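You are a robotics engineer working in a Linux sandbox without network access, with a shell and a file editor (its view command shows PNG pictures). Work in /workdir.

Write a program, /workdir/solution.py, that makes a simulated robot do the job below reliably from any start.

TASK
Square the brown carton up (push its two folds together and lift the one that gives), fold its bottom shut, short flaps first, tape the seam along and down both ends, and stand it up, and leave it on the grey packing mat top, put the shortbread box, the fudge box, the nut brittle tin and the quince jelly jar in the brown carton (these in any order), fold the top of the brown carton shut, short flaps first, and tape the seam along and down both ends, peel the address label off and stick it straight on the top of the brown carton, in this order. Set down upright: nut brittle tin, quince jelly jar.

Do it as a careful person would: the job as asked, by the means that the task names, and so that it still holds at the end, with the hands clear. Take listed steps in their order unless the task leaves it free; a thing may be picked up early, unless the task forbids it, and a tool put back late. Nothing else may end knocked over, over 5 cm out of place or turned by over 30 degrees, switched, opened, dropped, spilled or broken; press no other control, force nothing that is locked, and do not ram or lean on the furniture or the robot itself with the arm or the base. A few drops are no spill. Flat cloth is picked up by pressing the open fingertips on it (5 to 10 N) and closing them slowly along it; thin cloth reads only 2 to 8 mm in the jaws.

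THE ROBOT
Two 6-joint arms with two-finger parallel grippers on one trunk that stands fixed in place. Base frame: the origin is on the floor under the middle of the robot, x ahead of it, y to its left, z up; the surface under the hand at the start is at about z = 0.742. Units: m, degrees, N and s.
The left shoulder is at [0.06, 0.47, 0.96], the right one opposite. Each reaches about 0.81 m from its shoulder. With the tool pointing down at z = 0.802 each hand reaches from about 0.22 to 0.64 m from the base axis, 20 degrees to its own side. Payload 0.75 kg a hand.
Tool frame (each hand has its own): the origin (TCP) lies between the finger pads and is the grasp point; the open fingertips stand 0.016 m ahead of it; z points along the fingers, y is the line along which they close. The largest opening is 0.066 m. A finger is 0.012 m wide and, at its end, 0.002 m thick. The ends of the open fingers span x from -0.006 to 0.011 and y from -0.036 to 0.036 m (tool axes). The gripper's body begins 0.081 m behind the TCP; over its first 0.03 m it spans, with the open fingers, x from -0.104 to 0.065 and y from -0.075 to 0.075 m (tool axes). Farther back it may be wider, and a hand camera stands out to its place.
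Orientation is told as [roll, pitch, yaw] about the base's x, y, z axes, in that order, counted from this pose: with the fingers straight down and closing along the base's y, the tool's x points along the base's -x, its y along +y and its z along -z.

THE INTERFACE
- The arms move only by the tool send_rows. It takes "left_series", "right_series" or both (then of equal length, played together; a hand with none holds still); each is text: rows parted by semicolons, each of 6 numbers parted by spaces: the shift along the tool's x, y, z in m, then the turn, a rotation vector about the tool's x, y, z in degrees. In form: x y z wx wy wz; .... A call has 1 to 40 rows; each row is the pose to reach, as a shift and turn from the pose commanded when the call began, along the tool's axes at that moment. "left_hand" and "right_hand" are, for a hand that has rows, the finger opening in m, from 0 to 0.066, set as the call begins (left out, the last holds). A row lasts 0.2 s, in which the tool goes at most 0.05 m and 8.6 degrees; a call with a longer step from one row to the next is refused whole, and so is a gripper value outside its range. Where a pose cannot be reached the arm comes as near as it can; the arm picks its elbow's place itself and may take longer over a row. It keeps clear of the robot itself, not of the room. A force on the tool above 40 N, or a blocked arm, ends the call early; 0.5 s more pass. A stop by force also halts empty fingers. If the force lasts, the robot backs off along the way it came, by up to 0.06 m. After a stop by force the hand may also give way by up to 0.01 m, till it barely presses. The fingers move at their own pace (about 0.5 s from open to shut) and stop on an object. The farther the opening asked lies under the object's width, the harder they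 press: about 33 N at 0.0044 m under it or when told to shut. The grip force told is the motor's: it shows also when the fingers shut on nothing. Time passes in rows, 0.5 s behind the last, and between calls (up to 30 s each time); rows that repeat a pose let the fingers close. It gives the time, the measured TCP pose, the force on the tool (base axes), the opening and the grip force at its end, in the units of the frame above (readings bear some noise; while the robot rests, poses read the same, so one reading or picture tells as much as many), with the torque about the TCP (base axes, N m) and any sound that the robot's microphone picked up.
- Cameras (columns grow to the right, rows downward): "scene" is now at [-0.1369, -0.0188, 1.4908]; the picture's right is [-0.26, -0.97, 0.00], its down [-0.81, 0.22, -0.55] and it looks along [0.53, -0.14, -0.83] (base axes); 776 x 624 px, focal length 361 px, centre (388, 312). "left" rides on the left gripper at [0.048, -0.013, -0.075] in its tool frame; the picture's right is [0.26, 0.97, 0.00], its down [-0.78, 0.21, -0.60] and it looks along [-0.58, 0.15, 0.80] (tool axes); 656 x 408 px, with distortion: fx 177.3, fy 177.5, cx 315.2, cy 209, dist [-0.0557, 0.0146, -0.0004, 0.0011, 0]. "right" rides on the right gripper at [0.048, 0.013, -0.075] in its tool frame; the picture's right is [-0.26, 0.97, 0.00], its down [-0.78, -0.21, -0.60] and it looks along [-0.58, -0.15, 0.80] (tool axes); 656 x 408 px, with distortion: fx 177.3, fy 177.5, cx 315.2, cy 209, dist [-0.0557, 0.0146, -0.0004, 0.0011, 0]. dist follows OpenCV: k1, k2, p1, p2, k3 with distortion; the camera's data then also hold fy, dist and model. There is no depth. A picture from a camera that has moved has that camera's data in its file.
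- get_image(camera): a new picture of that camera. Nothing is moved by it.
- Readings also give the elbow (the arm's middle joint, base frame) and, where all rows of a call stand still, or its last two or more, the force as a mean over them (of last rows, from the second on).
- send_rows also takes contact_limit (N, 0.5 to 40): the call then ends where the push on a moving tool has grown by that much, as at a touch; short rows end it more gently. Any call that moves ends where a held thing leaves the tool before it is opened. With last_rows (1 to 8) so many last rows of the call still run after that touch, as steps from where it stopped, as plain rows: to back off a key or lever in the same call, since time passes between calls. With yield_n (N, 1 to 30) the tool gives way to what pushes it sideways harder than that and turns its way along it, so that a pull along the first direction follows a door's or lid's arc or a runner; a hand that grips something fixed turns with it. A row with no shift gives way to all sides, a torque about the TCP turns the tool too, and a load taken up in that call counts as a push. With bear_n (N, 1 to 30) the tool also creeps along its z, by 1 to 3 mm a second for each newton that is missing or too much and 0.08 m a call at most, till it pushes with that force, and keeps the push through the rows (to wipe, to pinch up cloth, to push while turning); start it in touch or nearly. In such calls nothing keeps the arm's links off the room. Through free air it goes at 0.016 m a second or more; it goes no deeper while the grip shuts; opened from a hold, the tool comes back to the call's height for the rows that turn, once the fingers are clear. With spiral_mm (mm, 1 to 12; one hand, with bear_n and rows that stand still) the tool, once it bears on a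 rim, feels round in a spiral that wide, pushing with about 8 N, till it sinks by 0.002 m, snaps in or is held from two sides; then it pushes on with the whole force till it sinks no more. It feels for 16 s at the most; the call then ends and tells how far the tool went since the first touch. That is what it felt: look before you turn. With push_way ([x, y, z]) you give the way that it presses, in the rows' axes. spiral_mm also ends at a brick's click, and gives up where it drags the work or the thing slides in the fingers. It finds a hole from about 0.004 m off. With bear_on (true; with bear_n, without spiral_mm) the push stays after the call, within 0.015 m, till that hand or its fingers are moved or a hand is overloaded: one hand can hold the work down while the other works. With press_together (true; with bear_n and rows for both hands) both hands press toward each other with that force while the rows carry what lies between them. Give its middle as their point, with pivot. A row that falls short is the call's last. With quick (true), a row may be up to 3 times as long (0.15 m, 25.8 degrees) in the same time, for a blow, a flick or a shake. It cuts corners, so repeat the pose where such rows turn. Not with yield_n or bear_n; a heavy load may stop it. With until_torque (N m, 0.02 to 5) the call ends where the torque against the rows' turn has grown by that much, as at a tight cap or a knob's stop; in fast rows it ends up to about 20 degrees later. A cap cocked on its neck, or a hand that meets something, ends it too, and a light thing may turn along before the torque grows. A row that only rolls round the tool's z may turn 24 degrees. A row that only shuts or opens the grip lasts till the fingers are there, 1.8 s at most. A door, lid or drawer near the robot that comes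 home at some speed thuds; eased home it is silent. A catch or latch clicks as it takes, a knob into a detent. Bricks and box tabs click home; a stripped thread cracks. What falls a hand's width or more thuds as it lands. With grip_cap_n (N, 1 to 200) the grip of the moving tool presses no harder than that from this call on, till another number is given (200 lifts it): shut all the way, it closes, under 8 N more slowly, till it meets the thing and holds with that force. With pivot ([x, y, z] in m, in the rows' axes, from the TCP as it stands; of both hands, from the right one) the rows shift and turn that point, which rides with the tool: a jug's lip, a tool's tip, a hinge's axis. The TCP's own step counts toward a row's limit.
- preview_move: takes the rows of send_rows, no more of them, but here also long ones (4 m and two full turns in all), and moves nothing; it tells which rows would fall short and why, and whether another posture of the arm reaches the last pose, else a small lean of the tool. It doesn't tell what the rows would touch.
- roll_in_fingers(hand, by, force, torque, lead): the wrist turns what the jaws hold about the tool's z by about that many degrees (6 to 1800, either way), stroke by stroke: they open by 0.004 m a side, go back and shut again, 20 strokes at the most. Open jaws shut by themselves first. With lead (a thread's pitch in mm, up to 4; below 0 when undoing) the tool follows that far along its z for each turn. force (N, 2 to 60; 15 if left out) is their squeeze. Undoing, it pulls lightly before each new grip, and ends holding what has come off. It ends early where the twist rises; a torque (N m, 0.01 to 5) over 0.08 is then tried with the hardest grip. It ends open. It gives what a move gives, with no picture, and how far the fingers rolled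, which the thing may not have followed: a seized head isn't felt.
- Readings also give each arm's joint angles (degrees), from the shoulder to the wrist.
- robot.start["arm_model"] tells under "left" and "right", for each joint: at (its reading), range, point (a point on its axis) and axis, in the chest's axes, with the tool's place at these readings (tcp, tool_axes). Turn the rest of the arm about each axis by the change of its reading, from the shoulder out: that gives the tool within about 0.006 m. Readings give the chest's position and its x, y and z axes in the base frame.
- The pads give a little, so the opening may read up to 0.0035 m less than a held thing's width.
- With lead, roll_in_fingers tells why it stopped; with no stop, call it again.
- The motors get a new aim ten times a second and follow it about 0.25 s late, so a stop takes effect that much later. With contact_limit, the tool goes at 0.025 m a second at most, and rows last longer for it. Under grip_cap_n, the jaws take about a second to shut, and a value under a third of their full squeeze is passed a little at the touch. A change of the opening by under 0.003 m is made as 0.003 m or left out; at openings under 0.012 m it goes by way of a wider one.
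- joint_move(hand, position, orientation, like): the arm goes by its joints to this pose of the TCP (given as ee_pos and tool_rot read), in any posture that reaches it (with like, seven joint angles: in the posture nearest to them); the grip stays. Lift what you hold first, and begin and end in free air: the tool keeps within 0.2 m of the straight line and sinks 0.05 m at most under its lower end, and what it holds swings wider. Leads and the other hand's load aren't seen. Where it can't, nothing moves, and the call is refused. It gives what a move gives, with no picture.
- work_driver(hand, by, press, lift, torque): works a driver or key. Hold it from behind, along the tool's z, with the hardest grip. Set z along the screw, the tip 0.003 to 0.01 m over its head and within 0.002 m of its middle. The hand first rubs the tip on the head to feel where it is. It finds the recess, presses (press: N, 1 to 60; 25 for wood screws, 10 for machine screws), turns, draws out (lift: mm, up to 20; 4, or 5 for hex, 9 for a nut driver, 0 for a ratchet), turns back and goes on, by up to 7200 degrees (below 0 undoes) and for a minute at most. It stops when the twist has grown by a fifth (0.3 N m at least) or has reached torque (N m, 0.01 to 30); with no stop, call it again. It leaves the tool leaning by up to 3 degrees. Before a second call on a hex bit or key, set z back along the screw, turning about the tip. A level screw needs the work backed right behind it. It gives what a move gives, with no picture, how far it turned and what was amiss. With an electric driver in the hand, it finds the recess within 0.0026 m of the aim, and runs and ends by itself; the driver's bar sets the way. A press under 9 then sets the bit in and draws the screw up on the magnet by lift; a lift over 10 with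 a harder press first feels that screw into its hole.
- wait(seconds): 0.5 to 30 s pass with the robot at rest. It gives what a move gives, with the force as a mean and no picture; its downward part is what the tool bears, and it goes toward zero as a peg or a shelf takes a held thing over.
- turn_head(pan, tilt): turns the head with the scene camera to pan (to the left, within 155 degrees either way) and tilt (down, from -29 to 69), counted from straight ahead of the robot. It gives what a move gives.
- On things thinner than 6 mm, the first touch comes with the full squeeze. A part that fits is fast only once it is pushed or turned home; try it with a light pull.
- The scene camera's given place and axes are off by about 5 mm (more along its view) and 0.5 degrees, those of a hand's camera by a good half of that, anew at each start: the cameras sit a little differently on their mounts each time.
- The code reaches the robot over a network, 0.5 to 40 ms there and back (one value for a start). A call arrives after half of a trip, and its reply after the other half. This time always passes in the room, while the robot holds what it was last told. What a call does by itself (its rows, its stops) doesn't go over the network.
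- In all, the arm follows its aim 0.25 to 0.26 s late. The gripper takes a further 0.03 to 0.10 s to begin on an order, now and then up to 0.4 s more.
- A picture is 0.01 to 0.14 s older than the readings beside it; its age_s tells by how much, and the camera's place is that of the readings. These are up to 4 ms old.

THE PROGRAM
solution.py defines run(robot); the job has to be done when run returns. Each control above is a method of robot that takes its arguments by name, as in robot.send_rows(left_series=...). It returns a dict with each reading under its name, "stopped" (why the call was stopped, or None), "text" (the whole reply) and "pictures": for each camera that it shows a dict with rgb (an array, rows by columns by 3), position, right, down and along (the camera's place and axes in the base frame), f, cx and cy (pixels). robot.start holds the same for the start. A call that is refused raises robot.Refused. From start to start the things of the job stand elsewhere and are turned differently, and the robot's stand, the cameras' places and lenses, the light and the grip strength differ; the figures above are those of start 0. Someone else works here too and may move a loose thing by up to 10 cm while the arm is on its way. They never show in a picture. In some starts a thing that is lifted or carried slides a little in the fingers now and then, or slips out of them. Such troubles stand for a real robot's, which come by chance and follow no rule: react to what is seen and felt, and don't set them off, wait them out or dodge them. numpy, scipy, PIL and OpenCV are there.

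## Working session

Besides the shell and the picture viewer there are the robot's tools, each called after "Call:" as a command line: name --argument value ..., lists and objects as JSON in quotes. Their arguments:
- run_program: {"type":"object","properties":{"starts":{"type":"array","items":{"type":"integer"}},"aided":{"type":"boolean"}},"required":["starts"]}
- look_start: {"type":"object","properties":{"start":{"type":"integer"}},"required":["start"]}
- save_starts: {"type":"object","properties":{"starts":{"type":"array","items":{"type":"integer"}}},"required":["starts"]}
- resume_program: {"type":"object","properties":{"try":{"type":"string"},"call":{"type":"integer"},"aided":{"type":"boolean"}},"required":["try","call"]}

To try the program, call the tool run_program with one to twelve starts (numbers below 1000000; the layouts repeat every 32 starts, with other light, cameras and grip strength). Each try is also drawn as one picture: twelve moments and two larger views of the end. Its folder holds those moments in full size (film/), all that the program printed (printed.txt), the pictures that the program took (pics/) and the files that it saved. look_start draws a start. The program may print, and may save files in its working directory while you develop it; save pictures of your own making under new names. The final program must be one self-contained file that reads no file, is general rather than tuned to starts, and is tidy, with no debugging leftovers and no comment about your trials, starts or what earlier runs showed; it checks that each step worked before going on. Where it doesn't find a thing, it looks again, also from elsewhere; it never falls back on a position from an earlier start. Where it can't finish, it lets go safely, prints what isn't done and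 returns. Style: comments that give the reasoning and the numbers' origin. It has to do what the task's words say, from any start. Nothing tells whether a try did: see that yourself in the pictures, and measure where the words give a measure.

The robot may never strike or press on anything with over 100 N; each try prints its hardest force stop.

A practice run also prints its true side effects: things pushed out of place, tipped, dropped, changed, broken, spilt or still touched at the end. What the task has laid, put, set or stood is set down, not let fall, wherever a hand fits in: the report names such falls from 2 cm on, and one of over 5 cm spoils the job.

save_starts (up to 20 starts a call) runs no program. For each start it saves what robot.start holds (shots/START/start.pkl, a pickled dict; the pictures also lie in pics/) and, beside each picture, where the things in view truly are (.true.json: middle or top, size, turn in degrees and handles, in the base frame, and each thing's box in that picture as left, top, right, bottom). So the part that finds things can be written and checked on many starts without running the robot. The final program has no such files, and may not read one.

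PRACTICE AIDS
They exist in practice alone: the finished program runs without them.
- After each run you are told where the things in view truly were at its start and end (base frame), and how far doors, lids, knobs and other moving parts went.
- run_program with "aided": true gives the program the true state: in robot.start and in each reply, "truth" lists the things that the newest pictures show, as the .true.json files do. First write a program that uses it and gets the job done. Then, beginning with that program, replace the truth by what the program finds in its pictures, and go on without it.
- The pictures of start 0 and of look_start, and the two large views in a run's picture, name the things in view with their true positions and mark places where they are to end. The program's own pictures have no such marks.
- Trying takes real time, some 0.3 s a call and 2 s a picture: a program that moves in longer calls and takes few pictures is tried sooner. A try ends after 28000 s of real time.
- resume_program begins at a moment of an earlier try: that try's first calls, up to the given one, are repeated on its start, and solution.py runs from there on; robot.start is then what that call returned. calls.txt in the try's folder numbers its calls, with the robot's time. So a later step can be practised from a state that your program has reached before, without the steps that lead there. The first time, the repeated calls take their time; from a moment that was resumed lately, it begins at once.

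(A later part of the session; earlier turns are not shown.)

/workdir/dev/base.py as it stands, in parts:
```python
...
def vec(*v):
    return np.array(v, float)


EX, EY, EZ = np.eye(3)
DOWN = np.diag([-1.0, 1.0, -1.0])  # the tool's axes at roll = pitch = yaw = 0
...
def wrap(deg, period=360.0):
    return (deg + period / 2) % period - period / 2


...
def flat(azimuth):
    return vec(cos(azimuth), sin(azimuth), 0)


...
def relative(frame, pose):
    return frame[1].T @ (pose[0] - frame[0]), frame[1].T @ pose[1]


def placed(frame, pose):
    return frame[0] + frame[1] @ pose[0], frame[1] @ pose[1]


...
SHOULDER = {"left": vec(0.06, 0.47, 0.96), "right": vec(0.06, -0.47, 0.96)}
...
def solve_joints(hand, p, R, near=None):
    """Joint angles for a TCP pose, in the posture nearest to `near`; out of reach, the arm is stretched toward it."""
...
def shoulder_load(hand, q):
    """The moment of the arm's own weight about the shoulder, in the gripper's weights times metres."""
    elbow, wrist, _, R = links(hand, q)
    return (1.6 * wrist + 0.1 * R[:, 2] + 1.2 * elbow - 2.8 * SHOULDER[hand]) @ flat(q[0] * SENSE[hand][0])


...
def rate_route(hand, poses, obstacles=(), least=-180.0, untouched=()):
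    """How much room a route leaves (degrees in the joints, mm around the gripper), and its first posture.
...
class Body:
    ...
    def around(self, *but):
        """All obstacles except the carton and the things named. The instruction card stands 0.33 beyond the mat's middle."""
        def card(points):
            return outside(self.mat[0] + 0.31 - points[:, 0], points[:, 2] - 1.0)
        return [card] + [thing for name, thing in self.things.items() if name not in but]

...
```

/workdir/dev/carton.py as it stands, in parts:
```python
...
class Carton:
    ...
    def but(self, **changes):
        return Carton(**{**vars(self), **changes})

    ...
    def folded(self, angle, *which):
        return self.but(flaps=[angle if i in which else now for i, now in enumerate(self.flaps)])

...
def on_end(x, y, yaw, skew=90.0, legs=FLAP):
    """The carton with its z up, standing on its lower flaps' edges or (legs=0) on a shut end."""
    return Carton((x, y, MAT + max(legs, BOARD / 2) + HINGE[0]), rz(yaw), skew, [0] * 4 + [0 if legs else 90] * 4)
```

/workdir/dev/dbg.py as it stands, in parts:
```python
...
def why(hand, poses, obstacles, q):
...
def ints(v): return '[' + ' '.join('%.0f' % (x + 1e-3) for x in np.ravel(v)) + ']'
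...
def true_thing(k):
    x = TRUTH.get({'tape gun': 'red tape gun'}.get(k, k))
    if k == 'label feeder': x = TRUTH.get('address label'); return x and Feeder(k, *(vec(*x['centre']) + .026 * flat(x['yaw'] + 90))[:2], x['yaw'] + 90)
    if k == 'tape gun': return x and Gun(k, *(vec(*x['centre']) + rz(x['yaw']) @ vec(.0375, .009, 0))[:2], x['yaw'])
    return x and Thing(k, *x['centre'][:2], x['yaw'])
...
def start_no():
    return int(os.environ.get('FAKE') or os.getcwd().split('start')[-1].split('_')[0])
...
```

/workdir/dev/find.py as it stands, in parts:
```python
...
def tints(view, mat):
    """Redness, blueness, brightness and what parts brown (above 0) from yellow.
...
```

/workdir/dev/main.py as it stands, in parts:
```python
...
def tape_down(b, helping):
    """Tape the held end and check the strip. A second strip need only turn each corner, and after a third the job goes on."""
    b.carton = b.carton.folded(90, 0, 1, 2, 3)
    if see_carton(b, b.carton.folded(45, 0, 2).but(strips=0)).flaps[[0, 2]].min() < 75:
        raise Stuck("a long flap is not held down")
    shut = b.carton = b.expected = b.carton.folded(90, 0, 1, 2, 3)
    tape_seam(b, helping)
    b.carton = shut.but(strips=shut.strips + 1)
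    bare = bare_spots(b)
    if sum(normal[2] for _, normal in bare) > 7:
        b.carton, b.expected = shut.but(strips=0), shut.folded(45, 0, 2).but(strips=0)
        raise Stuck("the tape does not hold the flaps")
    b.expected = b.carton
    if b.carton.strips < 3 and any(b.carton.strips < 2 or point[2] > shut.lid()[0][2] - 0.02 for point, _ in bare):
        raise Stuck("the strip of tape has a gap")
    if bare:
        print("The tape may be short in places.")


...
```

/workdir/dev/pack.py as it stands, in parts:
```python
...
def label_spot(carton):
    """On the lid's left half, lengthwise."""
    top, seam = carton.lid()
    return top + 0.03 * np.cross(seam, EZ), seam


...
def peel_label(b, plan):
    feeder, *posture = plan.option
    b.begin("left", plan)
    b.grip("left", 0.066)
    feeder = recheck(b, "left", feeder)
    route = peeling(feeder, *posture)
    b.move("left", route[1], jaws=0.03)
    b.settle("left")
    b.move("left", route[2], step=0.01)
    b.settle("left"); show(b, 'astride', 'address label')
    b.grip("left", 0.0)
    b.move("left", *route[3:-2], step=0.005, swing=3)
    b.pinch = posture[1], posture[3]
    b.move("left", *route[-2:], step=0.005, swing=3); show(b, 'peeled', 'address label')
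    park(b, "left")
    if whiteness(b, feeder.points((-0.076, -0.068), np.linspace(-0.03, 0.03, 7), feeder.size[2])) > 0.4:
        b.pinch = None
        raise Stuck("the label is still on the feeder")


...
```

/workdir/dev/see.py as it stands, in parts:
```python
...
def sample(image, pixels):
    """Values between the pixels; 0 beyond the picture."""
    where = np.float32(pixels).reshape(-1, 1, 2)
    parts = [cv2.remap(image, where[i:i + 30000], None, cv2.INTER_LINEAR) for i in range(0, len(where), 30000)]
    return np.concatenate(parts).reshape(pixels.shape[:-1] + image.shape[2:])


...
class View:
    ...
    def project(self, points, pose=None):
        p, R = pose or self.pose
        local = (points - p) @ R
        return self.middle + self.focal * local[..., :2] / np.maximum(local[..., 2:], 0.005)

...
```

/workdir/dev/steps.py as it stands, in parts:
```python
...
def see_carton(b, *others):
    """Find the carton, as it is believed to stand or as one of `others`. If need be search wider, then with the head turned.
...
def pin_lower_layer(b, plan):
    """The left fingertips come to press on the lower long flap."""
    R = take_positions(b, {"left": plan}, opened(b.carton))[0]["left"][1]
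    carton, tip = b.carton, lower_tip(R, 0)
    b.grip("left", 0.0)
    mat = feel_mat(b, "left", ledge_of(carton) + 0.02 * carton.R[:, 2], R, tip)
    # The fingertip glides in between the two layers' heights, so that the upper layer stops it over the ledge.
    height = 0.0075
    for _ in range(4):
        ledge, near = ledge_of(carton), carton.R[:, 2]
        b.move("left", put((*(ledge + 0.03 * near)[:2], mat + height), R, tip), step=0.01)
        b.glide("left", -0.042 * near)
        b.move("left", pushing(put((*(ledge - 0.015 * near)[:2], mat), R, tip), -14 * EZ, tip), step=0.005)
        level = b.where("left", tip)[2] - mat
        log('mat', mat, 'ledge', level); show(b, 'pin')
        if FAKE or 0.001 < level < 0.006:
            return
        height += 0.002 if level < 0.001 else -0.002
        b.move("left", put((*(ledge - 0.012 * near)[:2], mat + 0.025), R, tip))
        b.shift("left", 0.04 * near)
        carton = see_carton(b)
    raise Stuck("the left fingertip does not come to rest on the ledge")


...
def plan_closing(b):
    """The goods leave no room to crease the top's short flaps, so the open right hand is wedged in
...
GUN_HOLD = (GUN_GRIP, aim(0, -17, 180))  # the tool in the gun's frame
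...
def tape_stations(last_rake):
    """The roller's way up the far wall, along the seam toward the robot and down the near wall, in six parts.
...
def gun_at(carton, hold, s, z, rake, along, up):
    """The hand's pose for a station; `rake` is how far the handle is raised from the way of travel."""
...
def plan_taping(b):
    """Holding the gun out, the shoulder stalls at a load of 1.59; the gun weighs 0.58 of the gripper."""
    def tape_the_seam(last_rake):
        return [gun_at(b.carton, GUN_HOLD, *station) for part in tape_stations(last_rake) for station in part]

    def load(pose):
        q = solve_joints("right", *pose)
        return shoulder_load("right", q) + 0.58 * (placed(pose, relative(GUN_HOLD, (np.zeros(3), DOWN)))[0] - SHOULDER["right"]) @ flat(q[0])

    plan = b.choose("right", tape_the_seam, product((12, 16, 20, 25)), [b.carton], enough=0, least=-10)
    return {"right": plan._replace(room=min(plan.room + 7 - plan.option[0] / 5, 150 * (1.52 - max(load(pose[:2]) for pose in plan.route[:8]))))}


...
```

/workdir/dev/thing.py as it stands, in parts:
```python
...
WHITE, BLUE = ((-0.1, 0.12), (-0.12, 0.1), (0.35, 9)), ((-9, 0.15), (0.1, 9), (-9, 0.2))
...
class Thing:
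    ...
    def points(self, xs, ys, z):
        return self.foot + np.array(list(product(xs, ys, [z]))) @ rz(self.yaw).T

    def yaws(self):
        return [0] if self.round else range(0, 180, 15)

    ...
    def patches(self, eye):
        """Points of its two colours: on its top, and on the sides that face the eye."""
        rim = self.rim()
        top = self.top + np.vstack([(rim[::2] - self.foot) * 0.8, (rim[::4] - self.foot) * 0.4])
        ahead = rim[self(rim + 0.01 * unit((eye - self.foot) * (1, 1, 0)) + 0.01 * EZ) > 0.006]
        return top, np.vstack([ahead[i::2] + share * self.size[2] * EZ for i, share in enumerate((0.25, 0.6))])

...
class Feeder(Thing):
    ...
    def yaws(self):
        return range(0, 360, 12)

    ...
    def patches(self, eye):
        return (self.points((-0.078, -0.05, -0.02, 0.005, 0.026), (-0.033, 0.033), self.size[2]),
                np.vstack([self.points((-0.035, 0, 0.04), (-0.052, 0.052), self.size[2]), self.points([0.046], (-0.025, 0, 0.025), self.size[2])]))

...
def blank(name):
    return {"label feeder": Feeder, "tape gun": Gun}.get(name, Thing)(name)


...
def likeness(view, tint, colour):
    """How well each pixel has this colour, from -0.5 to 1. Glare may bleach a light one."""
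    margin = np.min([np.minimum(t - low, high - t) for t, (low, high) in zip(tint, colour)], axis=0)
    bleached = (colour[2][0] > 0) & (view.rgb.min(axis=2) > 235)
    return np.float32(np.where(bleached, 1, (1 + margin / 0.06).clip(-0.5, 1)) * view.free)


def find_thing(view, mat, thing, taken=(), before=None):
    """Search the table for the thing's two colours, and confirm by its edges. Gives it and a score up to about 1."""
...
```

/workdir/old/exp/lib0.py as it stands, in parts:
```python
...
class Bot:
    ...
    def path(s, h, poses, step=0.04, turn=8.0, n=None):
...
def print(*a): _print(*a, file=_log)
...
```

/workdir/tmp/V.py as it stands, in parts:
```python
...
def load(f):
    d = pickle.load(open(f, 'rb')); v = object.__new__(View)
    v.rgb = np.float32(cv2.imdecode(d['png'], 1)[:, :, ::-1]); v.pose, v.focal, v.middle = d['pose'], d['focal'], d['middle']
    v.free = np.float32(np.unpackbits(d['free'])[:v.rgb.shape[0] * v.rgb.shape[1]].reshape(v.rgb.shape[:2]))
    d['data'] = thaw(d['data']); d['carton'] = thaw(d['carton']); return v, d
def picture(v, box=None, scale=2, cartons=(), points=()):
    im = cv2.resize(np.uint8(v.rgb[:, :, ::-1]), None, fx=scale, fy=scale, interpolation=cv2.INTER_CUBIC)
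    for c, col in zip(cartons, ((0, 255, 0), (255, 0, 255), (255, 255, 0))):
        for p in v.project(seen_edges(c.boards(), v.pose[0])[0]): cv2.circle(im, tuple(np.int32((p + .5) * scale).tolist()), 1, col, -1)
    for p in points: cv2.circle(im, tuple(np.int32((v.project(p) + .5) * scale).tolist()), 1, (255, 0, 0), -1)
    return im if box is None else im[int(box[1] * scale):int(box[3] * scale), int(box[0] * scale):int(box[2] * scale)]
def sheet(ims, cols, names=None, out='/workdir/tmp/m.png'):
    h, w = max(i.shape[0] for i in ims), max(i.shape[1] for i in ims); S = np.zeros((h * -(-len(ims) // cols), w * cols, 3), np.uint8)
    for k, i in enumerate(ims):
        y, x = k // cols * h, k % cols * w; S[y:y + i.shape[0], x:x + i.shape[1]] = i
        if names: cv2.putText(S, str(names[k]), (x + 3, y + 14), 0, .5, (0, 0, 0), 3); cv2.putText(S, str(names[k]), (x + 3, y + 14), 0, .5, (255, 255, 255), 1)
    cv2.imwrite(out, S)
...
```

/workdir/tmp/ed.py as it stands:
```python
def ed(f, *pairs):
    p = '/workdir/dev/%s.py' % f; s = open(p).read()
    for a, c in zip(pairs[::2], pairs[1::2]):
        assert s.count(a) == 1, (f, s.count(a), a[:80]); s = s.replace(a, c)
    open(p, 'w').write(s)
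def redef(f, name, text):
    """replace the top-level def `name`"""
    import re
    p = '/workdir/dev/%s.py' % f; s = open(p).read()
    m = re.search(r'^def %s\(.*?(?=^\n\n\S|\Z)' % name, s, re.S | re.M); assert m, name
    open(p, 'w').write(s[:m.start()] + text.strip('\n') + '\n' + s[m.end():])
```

```bash
cd /workdir; cat > tmp/c4.py <<'EOF'
exec(open('/workdir/tmp/V.py').read().split("if __name__")[0])
PLANNING[0] = 1
b = object.__new__(Body); b.things = {}; b.mat = vec(0.46, -0.16, 0); b.packed = {'a': 1}
for x, y, yaw in ((0.45, -0.14, -36), (0.47, -0.14, -36), (0.47, -0.17, -36), (0.45, -0.17, -36), (0.47, -0.14, -40), (0.47, -0.11, -40), (0.49, -0.17, -40), (0.47, -0.2, -33)):
    c = b.carton = on_end(x, y, yaw, 90, 0).folded(90, 0, 1, 2, 3); o = []
    for r in (12, 16, 20):
        route = [gun_at(c, GUN_HOLD, *s) for part in tape_stations(r) for s in part]
        m, q = rate_route('right', route, [c, *b.around()]); o.append('%3.0f %-16s' % (m, why('right', route, [c], q)[3:19]))
    q = solve_joints('right', *route[1][:2])
    L = max(shoulder_load("right", solve_joints('right', *p[:2])) + 0.58 * (placed(p[:2], relative(GUN_HOLD, (np.zeros(3), DOWN)))[0] - SHOULDER["right"]) @ flat(solve_joints('right', *p[:2])[0]) for p in route[:8])
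    b.carton = c.folded(-54, 0, 2).folded(75, 1, 3)
    try: cl = ' '.join('%s %.0f' % (k, p.room) for k, p in plan_closing(b).items())
    except NoWay: cl = 'none'
    print(x, y, yaw, '%.2f' % L, *o, cl, sep='|')
c = on_end(0.45, -0.14, -36, 90, 0).folded(90, 0, 1, 2, 3)
for s in tape_stations(16)[4]:
    p, R = gun_at(c, GUN_HOLD, *s)[:2]; print(np.round(s, 3), p, p - 0.2 * R[:, 2], ints(solve_joints('right', p, R)))
EOF
python3 tmp/c4.py
```

```text
0.45|-0.14|-36|1.48|-10 obst0 pt[ 0.02  | -1 obst0 pt[ 0.02  | 10 obst0 pt[ 0.02  |left 12 right 23 hold 6 wedge 6
0.47|-0.14|-36|1.53| -4 wrist obst0 at 3|  4 wrist obst0 at 3| 13 wrist obst0 at 3|left 8 right 15 hold -2 wedge 8
0.47|-0.17|-36|1.52| -4 wrist obst0 at 3|  4 wrist obst0 at 3| 13 wrist obst0 at 3|none
0.45|-0.17|-36|1.47|-10 obst0 pt[ 0.02  | -1 obst0 pt[ 0.02  | 10 obst0 pt[ 0.02  |none
0.47|-0.14|-40|1.49| -4 wrist obst0 at 3|  4 wrist obst0 at 3| 13 wrist obst0 at 3|none
0.47|-0.11|-40|1.50| -4 wrist obst0 at 3|  4 wrist obst0 at 3| 13 wrist obst0 at 3|left 9 right 20 hold 0 wedge 0
0.49|-0.17|-40|1.53| -4 wrist obst0 at 3|  5 wrist obst0 at 3| 15 wrist obst0 at 3|none
0.47|-0.2|-33|1.54| -4 wrist obst0 at 3|  4 wrist obst0 at 3| 13 obst0 pt[ 0.02  |none
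[ 0.114  0.016 30.     0.     0.   ] [0.2348 0.0201 0.9883] [ 0.1633 -0.1644  0.9591] [71 22 127 -177 67 118]
[ 0.134  0.016 16.     0.     0.   ] [0.1974 0.0472 0.9473] [ 0.1305 -0.1406  0.9312] [78 28 123 -172 67 101]
[ 0.132 -0.004 16.     0.     0.   ] [0.1991 0.046  0.9268] [ 0.1321 -0.1417  0.9107] [78 32 123 -172 70 102]
[ 0.126 -0.004 16.    -4.     0.   ] [0.2055 0.0414 0.9284] [ 0.1385 -0.1464  0.9122] [76 31 124 -174 70 103]
[ 0.126 -0.004 16.    -9.    -1.   ] [0.2071 0.0402 0.9291] [ 0.1401 -0.1476  0.913 ] [76 31 124 -174 70 103]
[ 0.126 -0.014 16.    -9.    -1.   ] [0.2071 0.0402 0.9191] [ 0.1401 -0.1476  0.903 ] [76 33 124 -174 72 103]
[ 0.126 -0.026 19.    -9.    -1.   ] [0.2111 0.0373 0.9168] [ 0.1434 -0.15    0.8977] [75 34 124 -175 73 106]
[ 0.126 -0.038 23.    -9.    -1.   ] [0.2171 0.0329 0.9171] [ 0.1482 -0.1535  0.8943] [74 34 124 -175 75 110]
```

```bash
cd /workdir/tmp && cat > p.py <<'EOF'
from ed import *
ed('main', '''see_carton(b, b.carton.folded(45, 0, 2).but(strips=0))''', '''see_carton(b)''')
ed('steps', '[b.carton], enough=0, least=-10)', '[b.carton], enough=-3 * (start_no() % 2), least=-10)')
EOF
python3 p.py; cd /workdir; cat > tmp/c5.py <<'EOF'
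exec(open('/workdir/tmp/V.py').read().split("if __name__")[0])
ims = []
for r in sorted(glob.glob('runs/077_*')):
    fs = sorted(glob.glob(r + '/views/*recheck_lab*'))
    if not fs: continue
    feeder = load(fs[-1])[1]['data'][0]
    for f in sorted(glob.glob(r + '/views/*taped_scene*'))[-1:] + sorted(glob.glob(r + '/views/*_carton*'))[-1:] + sorted(glob.glob(r + '/views/*labelled_scene*')):
        v, d = load(f); L = likeness(v, tints(v, d['mat']), WHITE); middle, seam = label_spot(d['carton'])
        a = feeder.points((-0.076, -0.068), np.linspace(-0.03, 0.03, 7), feeder.size[2]); a2 = feeder.points((-0.04, -0.02, 0.02), (-0.033, 0.033), feeder.size[2])
        c = middle + np.array([s * seam + y * np.cross(seam, EZ) for s in np.linspace(-0.045, 0.045, 7) for y in (-0.03, 0.03)])
        print(f[5:], *['%.2f' % sample(L, v.project(x)).mean() for x in (a, a2, c)])
        if 'carton' not in f:
            p = v.project((feeder.top + middle) / 2); ims.append(picture(v, (p[0] - 100, p[1] - 70, p[0] + 100, p[1] + 70), 1.7, points=[*a, *c]))
sheet(ims, 3)
EOF
python3 tmp/c5.py
```

```text
077_start1/views/0712_taped_scene.pkl 0.94 1.00 -0.50
077_start1/views/0768_carton.pkl -0.50 -0.50 -0.50
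077_start10/views/0697_taped_scene.pkl 1.00 1.00 -0.50
077_start10/views/0754_carton.pkl -0.50 -0.50 1.00
077_start10/views/0756_labelled_scene.pkl -0.50 -0.50 0.91
077_start29/views/0743_taped_scene.pkl 1.00 1.00 -0.50
077_start29/views/0827_carton.pkl -0.50 -0.50 1.00
077_start5/views/0939_taped_scene.pkl 1.00 1.00 -0.50
077_start5/views/0998_carton.pkl -0.50 -0.50 1.00
077_start5/views/1000_labelled_scene.pkl -0.50 -0.50 1.00
```

View /workdir/tmp/m.png

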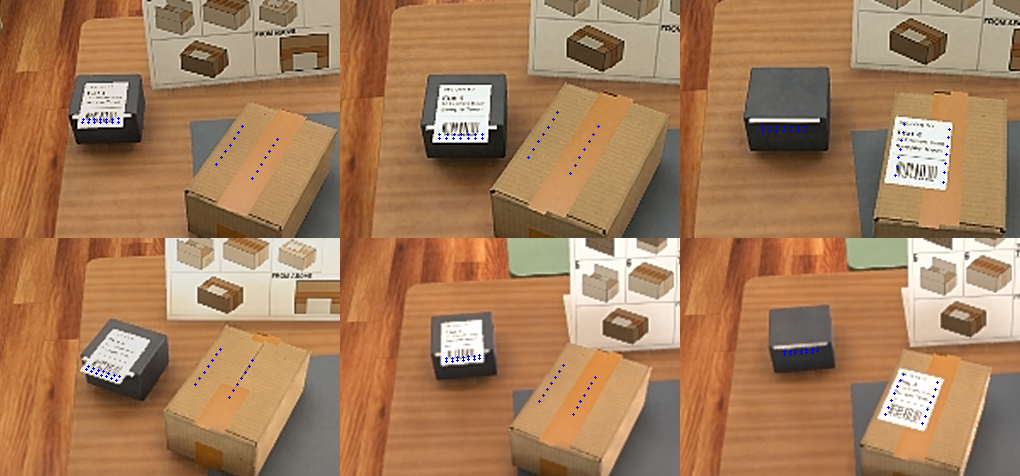

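```bash
cd /workdir/tmp && cat > p.py <<'EOF'
from ed import *
ed('pack', '''feeder.points((-0.076, -0.068), np.linspace(-0.03, 0.03, 7), feeder.size[2])) > 0.4''', '''feeder.patches(None)[0]) > 0.4''')
EOF
python3 p.py; cd /workdir; cat > tmp/c6.py <<'EOF'
exec(open('/workdir/tmp/V.py').read().split("if __name__")[0])
o = {}
for r in sorted(glob.glob('runs/078_*') + glob.glob('runs/077_*')):
    fs = sorted(glob.glob(r + '/views/*thing_*'))
    for f in fs:
        if int(os.path.basename(f)[:4]) > 66 and 'start29' not in f and 'start0' not in f: continue
        v, d = load(f); old, sc = d['data']; TRUTH.clear(); TRUTH.update(d['truth']); t = true_thing(old.name)
        if not t: continue
        new, score = find_thing(v, d['mat'], blank(old.name))
        e = np.r_[1000 * (new.foot - t.foot - d['off'])[:2], 0 if len(new.yaws()) == 1 else wrap(new.yaw - t.yaw, 180)]
        o.setdefault(old.name, []).append((score, sc, *e))
        if np.abs(e).max() > 8 or score < 0.6: print(f[5:], '%.2f %.2f' % (score, sc), ints(e))
for k, a in o.items(): a = np.array(a); print(k, len(a), np.median(a, 0).round(2), np.percentile(np.abs(a[:, 2:]), 90, axis=0).round(1))
EOF
time python3 tmp/c6.py
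```

```text
077_start0/views/0418_thing_sho.pkl 0.52 0.52 [3 1 -0]
077_start0/views/0462_thing_sho.pkl 0.55 0.55 [2 1 -1]
077_start29/views/0464_thing_fud.pkl 0.52 0.52 [9 -14 -88]
077_start29/views/0812_thing_lab.pkl 0.24 0.24 [-160 30 15]
077_start29/views/0815_thing_lab.pkl 0.20 0.20 [-118 27 -75]
077_start29/views/0818_thing_lab.pkl 0.26 0.26 [-160 32 14]
077_start29/views/0819_thing_lab.pkl 0.23 0.23 [-160 29 14]
077_start29/views/0822_thing_lab.pkl 0.20 0.20 [-118 27 -74]
077_start29/views/0825_thing_lab.pkl 0.26 0.26 [-160 33 14]
077_start29/views/0828_thing_lab.pkl 0.23 0.23 [-160 29 15]
077_start29/views/0831_thing_lab.pkl 0.20 0.20 [-118 27 -74]
077_start29/views/0834_thing_lab.pkl 0.27 0.27 [-160 33 14]
077_start29/views/0835_thing_lab.pkl 0.23 0.23 [-160 30 14]
077_start29/views/0838_thing_lab.pkl 0.20 0.20 [-118 27 -74]
077_start29/views/0841_thing_lab.pkl 0.25 0.25 [-160 32 14]
fudge box 27 [ 0.9   0.89  0.75 -0.12  0.12] [2.9 1.9 1. ]
label feeder 35 [ 0.9   0.9  -0.73  0.09 -0.12] [160.   30.9  50.6]
nut brittle tin 26 [1.   1.   0.19 0.25 0.  ] [3.1 1.1 0. ]
quince jelly jar 48 [1.01 0.6  1.25 0.75 0.  ] [3.8 1.9 0. ]
shortbread box 23 [ 0.81  0.81  1.38  0.13 -0.12] [3.5 1.3 0.8]
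tape gun 25 [ 0.88  0.89 -3.2   1.02  0.  ] [5.7 2.4 1.2]
real	0m53.056s
user	0m51.253s
sys	0m1.699s
```

```bash
cd /workdir; ./mk && ./fk 3 24 | cut -c1-200; cp -r dev old/dev_079
```

```text
3: fake 3 ok: calls 524 time 866  | mv 8 carry 6 drag 1 low: tape_the_seam:-1  
24: fake 24 ok: calls 502 time 843  | mv 7 carry 6 drag 1 low:  
```

Call:
run_program --starts '[2,3,5,8,11,14,15,16,19,21,26,30]' --aided true

```text
start 2: the program ran to its end; ended at 732 s after 465 calls; force stops 0; side effects: none; picture: runs/079_start2/film.png
truly, at the start (base frame, m): grey packing mat top top [0.46, -0.16, 0.741], turned -90.0 degrees; shortbread box middle [0.354, 0.215, 0.76], turned -160.0 degrees; brown carton inside top [0.437, -0.097, 0.82], turned -112.0 degrees; fudge box middle [0.351, 0.11, 0.758], turned -158.0 degrees; nut brittle tin middle [0.451, 0.101, 0.771], turned 3.0 degrees; quince jelly jar middle [0.484, 0.214, 0.769], turned -100.0 degrees; address label middle [0.598, 0.142, 0.815], turned -112.0 degrees; brown carton back bottom flap middle [0.341, -0.22, 0.752], turned to 0.0 degrees (shut 90.0, open 0.0); brown carton front bottom flap middle [0.396, -0.081, 0.743], turned to 0.0 degrees (shut 90.0, open 0.0); brown carton back wall middle [0.424, -0.253, 0.752], turned to 178.0 degrees (shut 90.0, open 0.0); brown carton left bottom flap middle [0.413, -0.049, 0.75], turned to 0.0 degrees (shut 90.0, open 0.0); label feeder middle [0.622, 0.132, 0.777], turned -112.0 degrees; brown carton left wall middle [0.492, -0.081, 0.75], turned to 2.0 degrees (shut 90.0, open 0.0); brown carton back top flap middle [0.506, -0.285, 0.752], turned to 0.0 degrees (shut 90.0, open 0.0); brown carton front top flap middle [0.561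, -0.146, 0.743], turned to 0.0 degrees (shut 90.0, open 0.0); brown carton left top flap middle [0.571, -0.112, 0.75], turned to 0.0 degrees (shut 90.0, open 0.0)
truly, at the end (base frame, m): brown carton middle [0.433, -0.329, 0.794], turned 164.0 degrees; grey packing mat top top [0.46, -0.16, 0.741], turned -90.0 degrees; shortbread box middle [0.354, 0.215, 0.76], turned -160.0 degrees; brown carton inside top [0.453, -0.255, 0.749], turned 164.0 degrees; fudge box middle [0.378, 0.159, 0.758], turned -161.0 degrees; nut brittle tin middle [0.317, 0.001, 0.772], turned -17.0 degrees; quince jelly jar middle [0.484, 0.214, 0.769], turned -100.0 degrees; address label middle [0.598, 0.142, 0.815], turned -112.0 degrees; brown carton front top flap middle [0.425, -0.358, 0.868], turned to -52.0 degrees (shut 90.0, open 0.0); brown carton right top flap middle [0.315, -0.218, 0.866], turned to -47.7 degrees (shut 90.0, open 0.0); brown carton right wall middle [0.343, -0.224, 0.794], turned to 87.4 degrees (shut 90.0, open 0.0); red tape gun middle [0.518, -0.509, 0.769], turned 15.0 degrees; yellow dot key middle [0.322, -0.755, 0.749], turned 0.0 degrees; blue dot key middle [0.38, -0.755, 0.749], turned 0.0 degrees; brown carton front bottom flap middle [0.443, -0.292, 0.743], turned to 90.3 degrees (shut 90.0, open 0.0); brown carton left top flap middle [0.588, -0.29, 0.864], turned to -52.6 degrees (shut 90.0, open 0.0)
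truly, parts that move: brown carton back bottom flap turns from 90 (shut) to 0 (open) degrees: 0 at the start, -11.7 to 90.6 on the way, 90.1 at the end; brown carton front bottom flap turns from 90 (shut) to 0 (open) degrees: 0 at the start, -2.4 to 90.5 on the way, 90.3 at the end; brown carton back wall turns from 90 (shut) to 0 (open) degrees: 178 at the start, 45 to 178 on the way, 92.6 at the end; brown carton left bottom flap turns from 90 (shut) to 0 (open) degrees: 0 at the start, 0 to 172 on the way, 96 at the end; brown carton left wall turns from 90 (shut) to 0 (open) degrees: 2 at the start, 2 to 135 on the way, 87.4 at the end; brown carton back top flap turns from 90 (shut) to 0 (open) degrees: 0 at the start, -105.9 to 1.8 on the way, -56.6 at the end; brown carton front top flap turns from 90 (shut) to 0 (open) degrees: 0 at the start, -97.8 to 2 on the way, -52 at the end; brown carton left top flap turns from 90 (shut) to 0 (open) degrees: 0 at the start, -99.1 to 0.8 on the way, -52.6 at the end
Could not pack the goods: the fudge box is not where it was.
Could not pack the goods: no hand can bring the fudge box to the carton.
Could not pack the goods: no hand can bring the fudge box to the carton.
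Could not pack the goods: no hand can bring the fudge box to the carton.

start 3: the program ran to its end; ended at 1680 s after 1209 calls; force stops 0; side effects: parcel label is still touched; picture: runs/079_start3/film.png
truly, at the start (base frame, m): grey packing mat top top [0.46, -0.11, 0.741], turned -90.0 degrees; shortbread box middle [0.375, 0.25, 0.76], turned -2.0 degrees; brown carton inside top [0.415, -0.035, 0.82], turned -90.0 degrees; fudge box middle [0.316, 0.156, 0.758], turned 25.0 degrees; nut brittle tin middle [0.424, 0.127, 0.771], turned -161.0 degrees; quince jelly jar middle [0.48, 0.274, 0.769], turned -54.0 degrees; address label middle [0.58, 0.2, 0.815], turned -90.0 degrees; brown carton front bottom flap middle [0.371, -0.035, 0.743], turned to 0.0 degrees (shut 90.0, open 0.0); brown carton left bottom flap middle [0.375, 0.0, 0.75], turned to 0.0 degrees (shut 90.0, open 0.0); brown carton back bottom flap middle [0.371, -0.185, 0.752], turned to 0.0 degrees (shut 90.0, open 0.0); brown carton left wall middle [0.46, 0.0, 0.75], turned to 2.0 degrees (shut 90.0, open 0.0); brown carton back wall middle [0.46, -0.185, 0.752], turned to 178.0 degrees (shut 90.0, open 0.0); label feeder middle [0.606, 0.2, 0.777], turned -90.0 degrees; brown carton left top flap middle [0.545, 0.0, 0.75], turned to 0.0 degrees (shut 90.0, open 0.0); brown carton front top flap middle [0.549, -0.035, 0.743], turned to 0.0 degrees (shut 90.0, open 0.0); brown carton back top flap middle [0.549, -0.185, 0.752], turned to 0.0 degrees (shut 90.0, open 0.0)
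truly, at the end (base frame, m): brown carton middle [0.401, -0.142, 0.794], turned 135.0 degrees; address label middle [0.455, 0.185, 1.213], turned -93.0 degrees; yellow dot key middle [0.322, -0.705, 0.749], turned 0.0 degrees; blue dot key middle [0.38, -0.705, 0.749], turned 0.0 degrees; pink dot key middle [0.425, -0.705, 0.749], turned 0.0 degrees; red tape gun middle [0.53, -0.406, 0.769], turned 30.0 degrees; red dot key middle [0.487, -0.705, 0.749], turned 0.0 degrees
truly, parts that move: brown carton front bottom flap turns from 90 (shut) to 0 (open) degrees: 0 at the start, -2 to 90.6 on the way, 90 at the end; brown carton left bottom flap turns from 90 (shut) to 0 (open) degrees: 0 at the start, 0 to 172 on the way, 89.7 at the end; brown carton back bottom flap turns from 90 (shut) to 0 (open) degrees: 0 at the start, -11.1 to 90.6 on the way, 90 at the end; brown carton left wall turns from 90 (shut) to 0 (open) degrees: 2 at the start, 2 to 92.3 on the way, 87.4 at the end; brown carton back wall turns from 90 (shut) to 0 (open) degrees: 178 at the start, 45 to 178 on the way, 92.6 at the end; brown carton left top flap turns from 90 (shut) to 0 (open) degrees: 0 at the start, -103.9 to 136.3 on the way, 90 at the end; brown carton front top flap turns from 90 (shut) to 0 (open) degrees: 0 at the start, -100 to 90.3 on the way, 90.2 at the end; brown carton back top flap turns from 90 (shut) to 0 (open) degrees: 0 at the start, -99.1 to 90.3 on the way, 90.3 at the end
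Could not shut and tape the bottom: the strip of tape has a gap.
Could not shut and tape the bottom: the strip of tape has a gap.
The tape may be short in places.
Could not shut and tape the top: the strip of tape has a gap.
Could not shut and tape the top: the strip of tape has a gap.
The tape may be short in places.
Could not stick the label on: the left arm finds no way to [0.28 0.4  1.08].
Could not stick the label on: the left arm finds no way to [0.28 0.4  1.08].
Could not stick the label on: the left arm finds no way to [0.28 0.4  1.08].
While backing off: the left hand cannot reach [0.382 0.215 1.292] [  58.   15.   34.  130. -113.  -50.].
Could not stick the label on: the left arm finds no way to [0.28 0.4  1.08].

start 5: the program ran to its end; ended at 897 s after 680 calls; force stops 0; side effects: parcel front bottom is still touched; picture: runs/079_start5/film.png
truly, at the start (base frame, m): brown carton middle [0.388, -0.182, 0.743], turned -89.0 degrees; grey packing mat top top [0.41, -0.21, 0.741], turned -90.0 degrees; shortbread box middle [0.321, 0.166, 0.76], turned -1.0 degrees; brown carton inside top [0.344, -0.182, 0.82], turned -89.0 degrees; fudge box middle [0.301, 0.055, 0.758], turned 0.0 degrees; nut brittle tin middle [0.448, 0.05, 0.771], turned -94.0 degrees; quince jelly jar middle [0.452, 0.125, 0.769], turned 65.0 degrees; address label middle [0.625, 0.087, 0.815], turned -88.0 degrees; brown carton back wall middle [0.391, -0.331, 0.752], turned to 178.0 degrees (shut 90.0, open 0.0); brown carton back bottom flap middle [0.302, -0.333, 0.752], turned to 0.0 degrees (shut 90.0, open 0.0); brown carton back top flap middle [0.48, -0.33, 0.752], turned to 0.0 degrees (shut 90.0, open 0.0); brown carton left wall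 middle [0.387, -0.146, 0.75], turned to 2.0 degrees (shut 90.0, open 0.0); brown carton front bottom flap middle [0.299, -0.183, 0.743], turned to 0.0 degrees (shut 90.0, open 0.0); brown carton front top flap middle [0.477, -0.18, 0.743], turned to 0.0 degrees (shut 90.0, open 0.0); brown carton left bottom flap middle [0.303, -0.148, 0.75], turned to 0.0 degrees (shut 90.0, open 0.0); brown carton left top flap middle [0.472, -0.145, 0.75], turned to 0.0 degrees (shut 90.0, open 0.0)
truly, at the end (base frame, m): brown carton middle [0.284, 0.44, 0.957], turned -10.0 degrees; grey packing mat top top [0.41, -0.21, 0.741], turned -90.0 degrees; shortbread box middle [0.321, 0.166, 0.76], turned -1.0 degrees; brown carton inside top [0.293, 0.496, 1.026], turned -10.0 degrees; fudge box middle [0.301, 0.055, 0.758], turned 0.0 degrees; nut brittle tin middle [0.456, 0.077, 0.771], turned -91.0 degrees; quince jelly jar middle [0.453, 0.126, 0.769], turned 66.0 degrees; address label middle [0.625, 0.087, 0.815], turned -88.0 degrees; brown carton front bottom flap middle [0.277, 0.407, 1.039], turned to -3.8 degrees (shut 90.0, open 0.0); brown carton left bottom flap middle [0.2, 0.496, 1.062], turned to 0.8 degrees (shut 90.0, open 0.0); brown carton right bottom flap middle [0.42, 0.455, 1.064], turned to -0.0 degrees (shut 90.0, open 0.0); brown carton back bottom flap middle [0.342, 0.539, 1.092], turned to -0.4 degrees (shut 90.0, open 0.0); brown carton left wall middle [0.206, 0.525, 0.982], turned to 74.3 degrees (shut 90.0, open 0.0); brown carton right wall middle [0.426, 0.484, 0.984], turned to 74.3 degrees (shut 90.0, open 0.0); brown carton back wall middle [0.348, 0.57, 1.009], turned to 105.7 degrees (shut 90.0, open 0.0); brown carton front top flap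 middle [0.29, 0.471, 0.874], turned to 0.9 degrees (shut 90.0, open 0.0)
truly, parts that move: brown carton back wall turns from 90 (shut) to 0 (open) degrees: 178 at the start, 51.1 to 178 on the way, 105.7 at the end; brown carton back bottom flap turns from 90 (shut) to 0 (open) degrees: 0 at the start, -0.6 to 0 on the way, -0.4 at the end; brown carton back top flap turns from 90 (shut) to 0 (open) degrees: 0 at the start, 0 to 0 on the way, 0 at the end; brown carton left wall turns from 90 (shut) to 0 (open) degrees: 2 at the start, 2 to 128.9 on the way, 74.3 at the end; brown carton front bottom flap turns from 90 (shut) to 0 (open) degrees: 0 at the start, -3.9 to 0.6 on the way, -3.8 at the end; brown carton front top flap turns from 90 (shut) to 0 (open) degrees: 0 at the start, -1 to 1 on the way, 0.9 at the end; brown carton left bottom flap turns from 90 (shut) to 0 (open) degrees: 0 at the start, 0 to 3.9 on the way, 0.8 at the end; brown carton left top flap turns from 90 (shut) to 0 (open) degrees: 0 at the start, 0 to 1.4 on the way, 0.9 at the end
Could not square the carton up: the carton does not stay square.
Could not square the carton up: the carton does not stay square.
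Could not square the carton up: the carton does not stay square.
Could not square the carton up: the carton does not stay square.

start 8: the program ran to its end; ended at 644 s after 448 calls; force stops 0; side effects: parcel front bottom is still touched; picture: runs/079_start8/film.png
truly, at the start (base frame, m): grey packing mat top top [0.46, -0.21, 0.741], turned -90.0 degrees; shortbread box middle [0.349, 0.14, 0.76], turned -36.0 degrees; brown carton inside top [0.387, -0.183, 0.82], turned -79.0 degrees; fudge box middle [0.334, 0.03, 0.759], turned 79.0 degrees; nut brittle tin middle [0.65, -0.124, 0.771], turned 168.0 degrees; quince jelly jar middle [0.476, 0.143, 0.769], turned -102.0 degrees; address label middle [0.581, 0.102, 0.815], turned -115.0 degrees; brown carton left bottom flap middle [0.341, -0.156, 0.75], turned to 0.0 degrees (shut 90.0, open 0.0); brown carton front bottom flap middle [0.344, -0.191, 0.743], turned to 0.0 degrees (shut 90.0, open 0.0); brown carton left wall middle [0.425, -0.14, 0.75], turned to 2.0 degrees (shut 90.0, open 0.0); brown carton back bottom flap middle [0.373, -0.338, 0.752], turned to 0.0 degrees (shut 90.0, open 0.0); brown carton back wall middle [0.46, -0.321, 0.752], turned to 178.0 degrees (shut 90.0, open 0.0); brown carton left top flap middle [0.508, -0.123, 0.75], turned to 0.0 degrees (shut 90.0, open 0.0); brown carton front top flap middle [0.518, -0.157, 0.743], turned to 0.0 degrees (shut 90.0, open 0.0); brown carton back top flap middle [0.547, -0.304, 0.752], turned to 0.0 degrees (shut 90.0, open 0.0); label feeder middle [0.605, 0.091, 0.777], turned -115.0 degrees
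truly, at the end (base frame, m): brown carton middle [0.286, 0.444, 0.955], turned -10.0 degrees; grey packing mat top top [0.46, -0.21, 0.741], turned -90.0 degrees; shortbread box middle [0.349, 0.14, 0.76], turned -36.0 degrees; brown carton inside top [0.295, 0.499, 1.024], turned -10.0 degrees; fudge box middle [0.334, 0.03, 0.759], turned 79.0 degrees; nut brittle tin middle [0.433, 0.079, 0.771], turned -165.0 degrees; quince jelly jar middle [0.476, 0.143, 0.769], turned -102.0 degrees; address label middle [0.581, 0.102, 0.815], turned -115.0 degrees; brown carton front bottom flap middle [0.279, 0.411, 1.037], turned to -3.6 degrees (shut 90.0, open 0.0); brown carton left bottom flap middle [0.204, 0.498, 1.06], turned to 1.0 degrees (shut 90.0, open 0.0); brown carton back bottom flap middle [0.346, 0.541, 1.091], turned to -0.1 degrees (shut 90.0, open 0.0); brown carton right bottom flap middle [0.423, 0.459, 1.062], turned to 0.0 degrees (shut 90.0, open 0.0); brown carton left wall middle [0.209, 0.528, 0.98], turned to 73.1 degrees (shut 90.0, open 0.0); brown carton back wall middle [0.352, 0.572, 1.007], turned to 106.9 degrees (shut 90.0, open 0.0); brown carton right wall middle [0.429, 0.488, 0.982], turned to 73.1 degrees (shut 90.0, open 0.0); brown carton front top flap middle [0.293, 0.475, 0.872], turned to 0.8 degrees (shut 90.0, open 0.0)
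truly, parts that move: brown carton left bottom flap turns from 90 (shut) to 0 (open) degrees: 0 at the start, 0 to 3.5 on the way, 1 at the end; brown carton front bottom flap turns from 90 (shut) to 0 (open) degrees: 0 at the start, -3.6 to 0.7 on the way, -3.6 at the end; brown carton left wall turns from 90 (shut) to 0 (open) degrees: 2 at the start, 2 to 126.1 on the way, 73.1 at the end; brown carton back bottom flap turns from 90 (shut) to 0 (open) degrees: 0 at the start, -0.1 to 0 on the way, -0.1 at the end; brown carton back wall turns from 90 (shut) to 0 (open) degrees: 178 at the start, 54 to 178 on the way, 106.9 at the end; brown carton left top flap turns from 90 (shut) to 0 (open) degrees: 0 at the start, 0 to 1.2 on the way, 0.9 at the end; brown carton front top flap turns from 90 (shut) to 0 (open) degrees: 0 at the start, 0 to 0.9 on the way, 0.8 at the end; brown carton back top flap turns from 90 (shut) to 0 (open) degrees: 0 at the start, -4 to 0 on the way, -0.9 at the end
Could not square the carton up: the carton does not stay square.
Could not square the carton up: the carton does not stay square.
Could not square the carton up: the carton is not where it was.
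Could not square the carton up: the right hand has no way to drag the carton.

start 11: the program ran to its end; ended at 658 s after 491 calls; force stops 0; side effects: parcel right is still touched; parcel left bottom is still touched; parcel back bottom is still touched; picture: runs/079_start11/film.png
truly, at the start (base frame, m): brown carton middle [0.344, -0.169, 0.743], turned -90.0 degrees; grey packing mat top top [0.41, -0.21, 0.741], turned -90.0 degrees; shortbread box middle [0.306, 0.15, 0.76], turned -89.0 degrees; brown carton inside top [0.3, -0.168, 0.82], turned -90.0 degrees; fudge box middle [0.296, 0.048, 0.758], turned 10.0 degrees; nut brittle tin middle [0.47, 0.077, 0.771], turned -167.0 degrees; quince jelly jar middle [0.454, 0.181, 0.769], turned -62.0 degrees; address label middle [0.604, 0.111, 0.815], turned -64.0 degrees; brown carton back wall middle [0.344, -0.318, 0.752], turned to 178.0 degrees (shut 90.0, open 0.0); brown carton left wall middle [0.345, -0.133, 0.75], turned to 2.0 degrees (shut 90.0, open 0.0); brown carton back bottom flap middle [0.255, -0.318, 0.752], turned to 0.0 degrees (shut 90.0, open 0.0); brown carton back top flap middle [0.433, -0.319, 0.752], turned to 0.0 degrees (shut 90.0, open 0.0); brown carton front bottom flap middle [0.256, -0.168, 0.743], turned to 0.0 degrees (shut 90.0, open 0.0); brown carton front top flap middle [0.433, -0.169, 0.743], turned to 0.0 degrees (shut 90.0, open 0.0); brown carton left bottom flap middle [0.26, -0.133, 0.75], turned to 0.0 degrees (shut 90.0, open 0.0); brown carton left top flap middle [0.43, -0.134, 0.75], turned to 0.0 degrees (shut 90.0, open 0.0)
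truly, at the end (base frame, m): brown carton middle [0.519, -0.059, 0.75], turned -92.0 degrees; grey packing mat top top [0.41, -0.21, 0.741], turned -90.0 degrees; shortbread box middle [0.306, 0.15, 0.76], turned -89.0 degrees; brown carton inside top [0.475, -0.052, 0.827], turned -92.0 degrees; fudge box middle [0.296, 0.048, 0.758], turned 10.0 degrees; nut brittle tin middle [0.471, 0.082, 0.771], turned -166.0 degrees; quince jelly jar middle [0.454, 0.181, 0.769], turned -62.0 degrees; address label middle [0.604, 0.111, 0.815], turned -64.0 degrees; brown carton front bottom flap middle [0.43, -0.056, 0.75], turned to -0.1 degrees (shut 90.0, open 0.0); brown carton left bottom flap middle [0.437, 0.008, 0.803], turned to 3.1 degrees (shut 90.0, open 0.0); brown carton right wall middle [0.513, -0.216, 0.819], turned to 48.3 degrees (shut 90.0, open 0.0); brown carton right bottom flap middle [0.428, -0.213, 0.818], turned to -1.5 degrees (shut 90.0, open 0.0); brown carton back wall middle [0.515, -0.15, 0.873], turned to 131.7 degrees (shut 90.0, open 0.0); brown carton back bottom flap middle [0.427, -0.147, 0.87], turned to 5.2 degrees (shut 90.0, open 0.0); brown carton left wall middle [0.522, 0.006, 0.805], turned to 48.3 degrees (shut 90.0, open 0.0); brown carton right top flap middle [0.598, -0.219, 0.819], turned to 0.0 degrees (shut 90.0, open 0.0)
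truly, parts that move: brown carton back wall turns from 90 (shut) to 0 (open) degrees: 178 at the start, 59.6 to 178 on the way, 131.7 at the end; brown carton left wall turns from 90 (shut) to 0 (open) degrees: 2 at the start, 2 to 120.4 on the way, 48.3 at the end; brown carton back bottom flap turns from 90 (shut) to 0 (open) degrees: 0 at the start, 0 to 5.8 on the way, 5.2 at the end; brown carton back top flap turns from 90 (shut) to 0 (open) degrees: 0 at the start, 0 to 0 on the way, 0 at the end; brown carton front bottom flap turns from 90 (shut) to 0 (open) degrees: 0 at the start, -0.2 to 1.3 on the way, -0.1 at the end; brown carton front top flap turns from 90 (shut) to 0 (open) degrees: 0 at the start, -1.5 to 0.1 on the way, -0.3 at the end; brown carton left bottom flap turns from 90 (shut) to 0 (open) degrees: 0 at the start, -0.6 to 3.2 on the way, 3.1 at the end; brown carton left top flap turns from 90 (shut) to 0 (open) degrees: 0 at the start, 0 to 1.3 on the way, 1.1 at the end
Could not square the carton up: the carton does not stay square.
Could not square the carton up: the carton does not stay square.
Could not square the carton up: the carton is not where it was.
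Could not square the carton up: stopped in row 10 (right hand): the arm was blocked; the commanded pose is now the measured one.

start 14: the program ran to its end; ended at 1103 s after 757 calls; force stops 0; side effects: parcel label is still touched; picture: runs/079_start14/film.png
truly, at the start (base frame, m): brown carton middle [0.41, 0.015, 0.743], turned -90.0 degrees; grey packing mat top top [0.41, -0.06, 0.741], turned -90.0 degrees; shortbread box middle [0.325, 0.3, 0.76], turned -2.0 degrees; brown carton inside top [0.365, 0.015, 0.82], turned -90.0 degrees; fudge box middle [0.285, 0.201, 0.758], turned 89.0 degrees; nut brittle tin middle [0.405, 0.205, 0.771], turned -90.0 degrees; quince jelly jar middle [0.435, 0.3, 0.769], turned -90.0 degrees; address label middle [0.53, 0.25, 0.815], turned -90.0 degrees; brown carton front bottom flap middle [0.321, 0.015, 0.743], turned to 0.0 degrees (shut 90.0, open 0.0); brown carton back bottom flap middle [0.321, -0.135, 0.752], turned to 0.0 degrees (shut 90.0, open 0.0); brown carton left bottom flap middle [0.325, 0.05, 0.75], turned to 0.0 degrees (shut 90.0, open 0.0); brown carton back wall middle [0.41, -0.135, 0.752], turned to 178.0 degrees (shut 90.0, open 0.0); brown carton left wall middle [0.41, 0.05, 0.75], turned to 2.0 degrees (shut 90.0, open 0.0); brown carton front top flap middle [0.499, 0.015, 0.743], turned to 0.0 degrees (shut 90.0, open 0.0); brown carton left top flap middle [0.495, 0.05, 0.75], turned to 0.0 degrees (shut 90.0, open 0.0); brown carton back top flap middle [0.499, -0.135, 0.752], turned to 0.0 degrees (shut 90.0, open 0.0)
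truly, at the end (base frame, m): brown carton middle [0.382, -0.197, 0.794], turned 156.0 degrees; address label middle [0.403, 0.24, 1.207], turned -92.0 degrees; yellow dot key middle [0.271, -0.655, 0.749], turned 0.0 degrees; blue dot key middle [0.33, -0.655, 0.749], turned 0.0 degrees; pink dot key middle [0.375, -0.655, 0.749], turned 0.0 degrees; red tape gun middle [0.451, -0.378, 0.769], turned 38.0 degrees; red dot key middle [0.437, -0.655, 0.749], turned 0.0 degrees; green dot key middle [0.489, -0.655, 0.749], turned 0.0 degrees; brown carton front top flap middle [0.397, -0.162, 0.844], turned to 90.2 degrees (shut 90.0, open 0.0); purple dot key middle [0.534, -0.655, 0.749], turned 0.0 degrees
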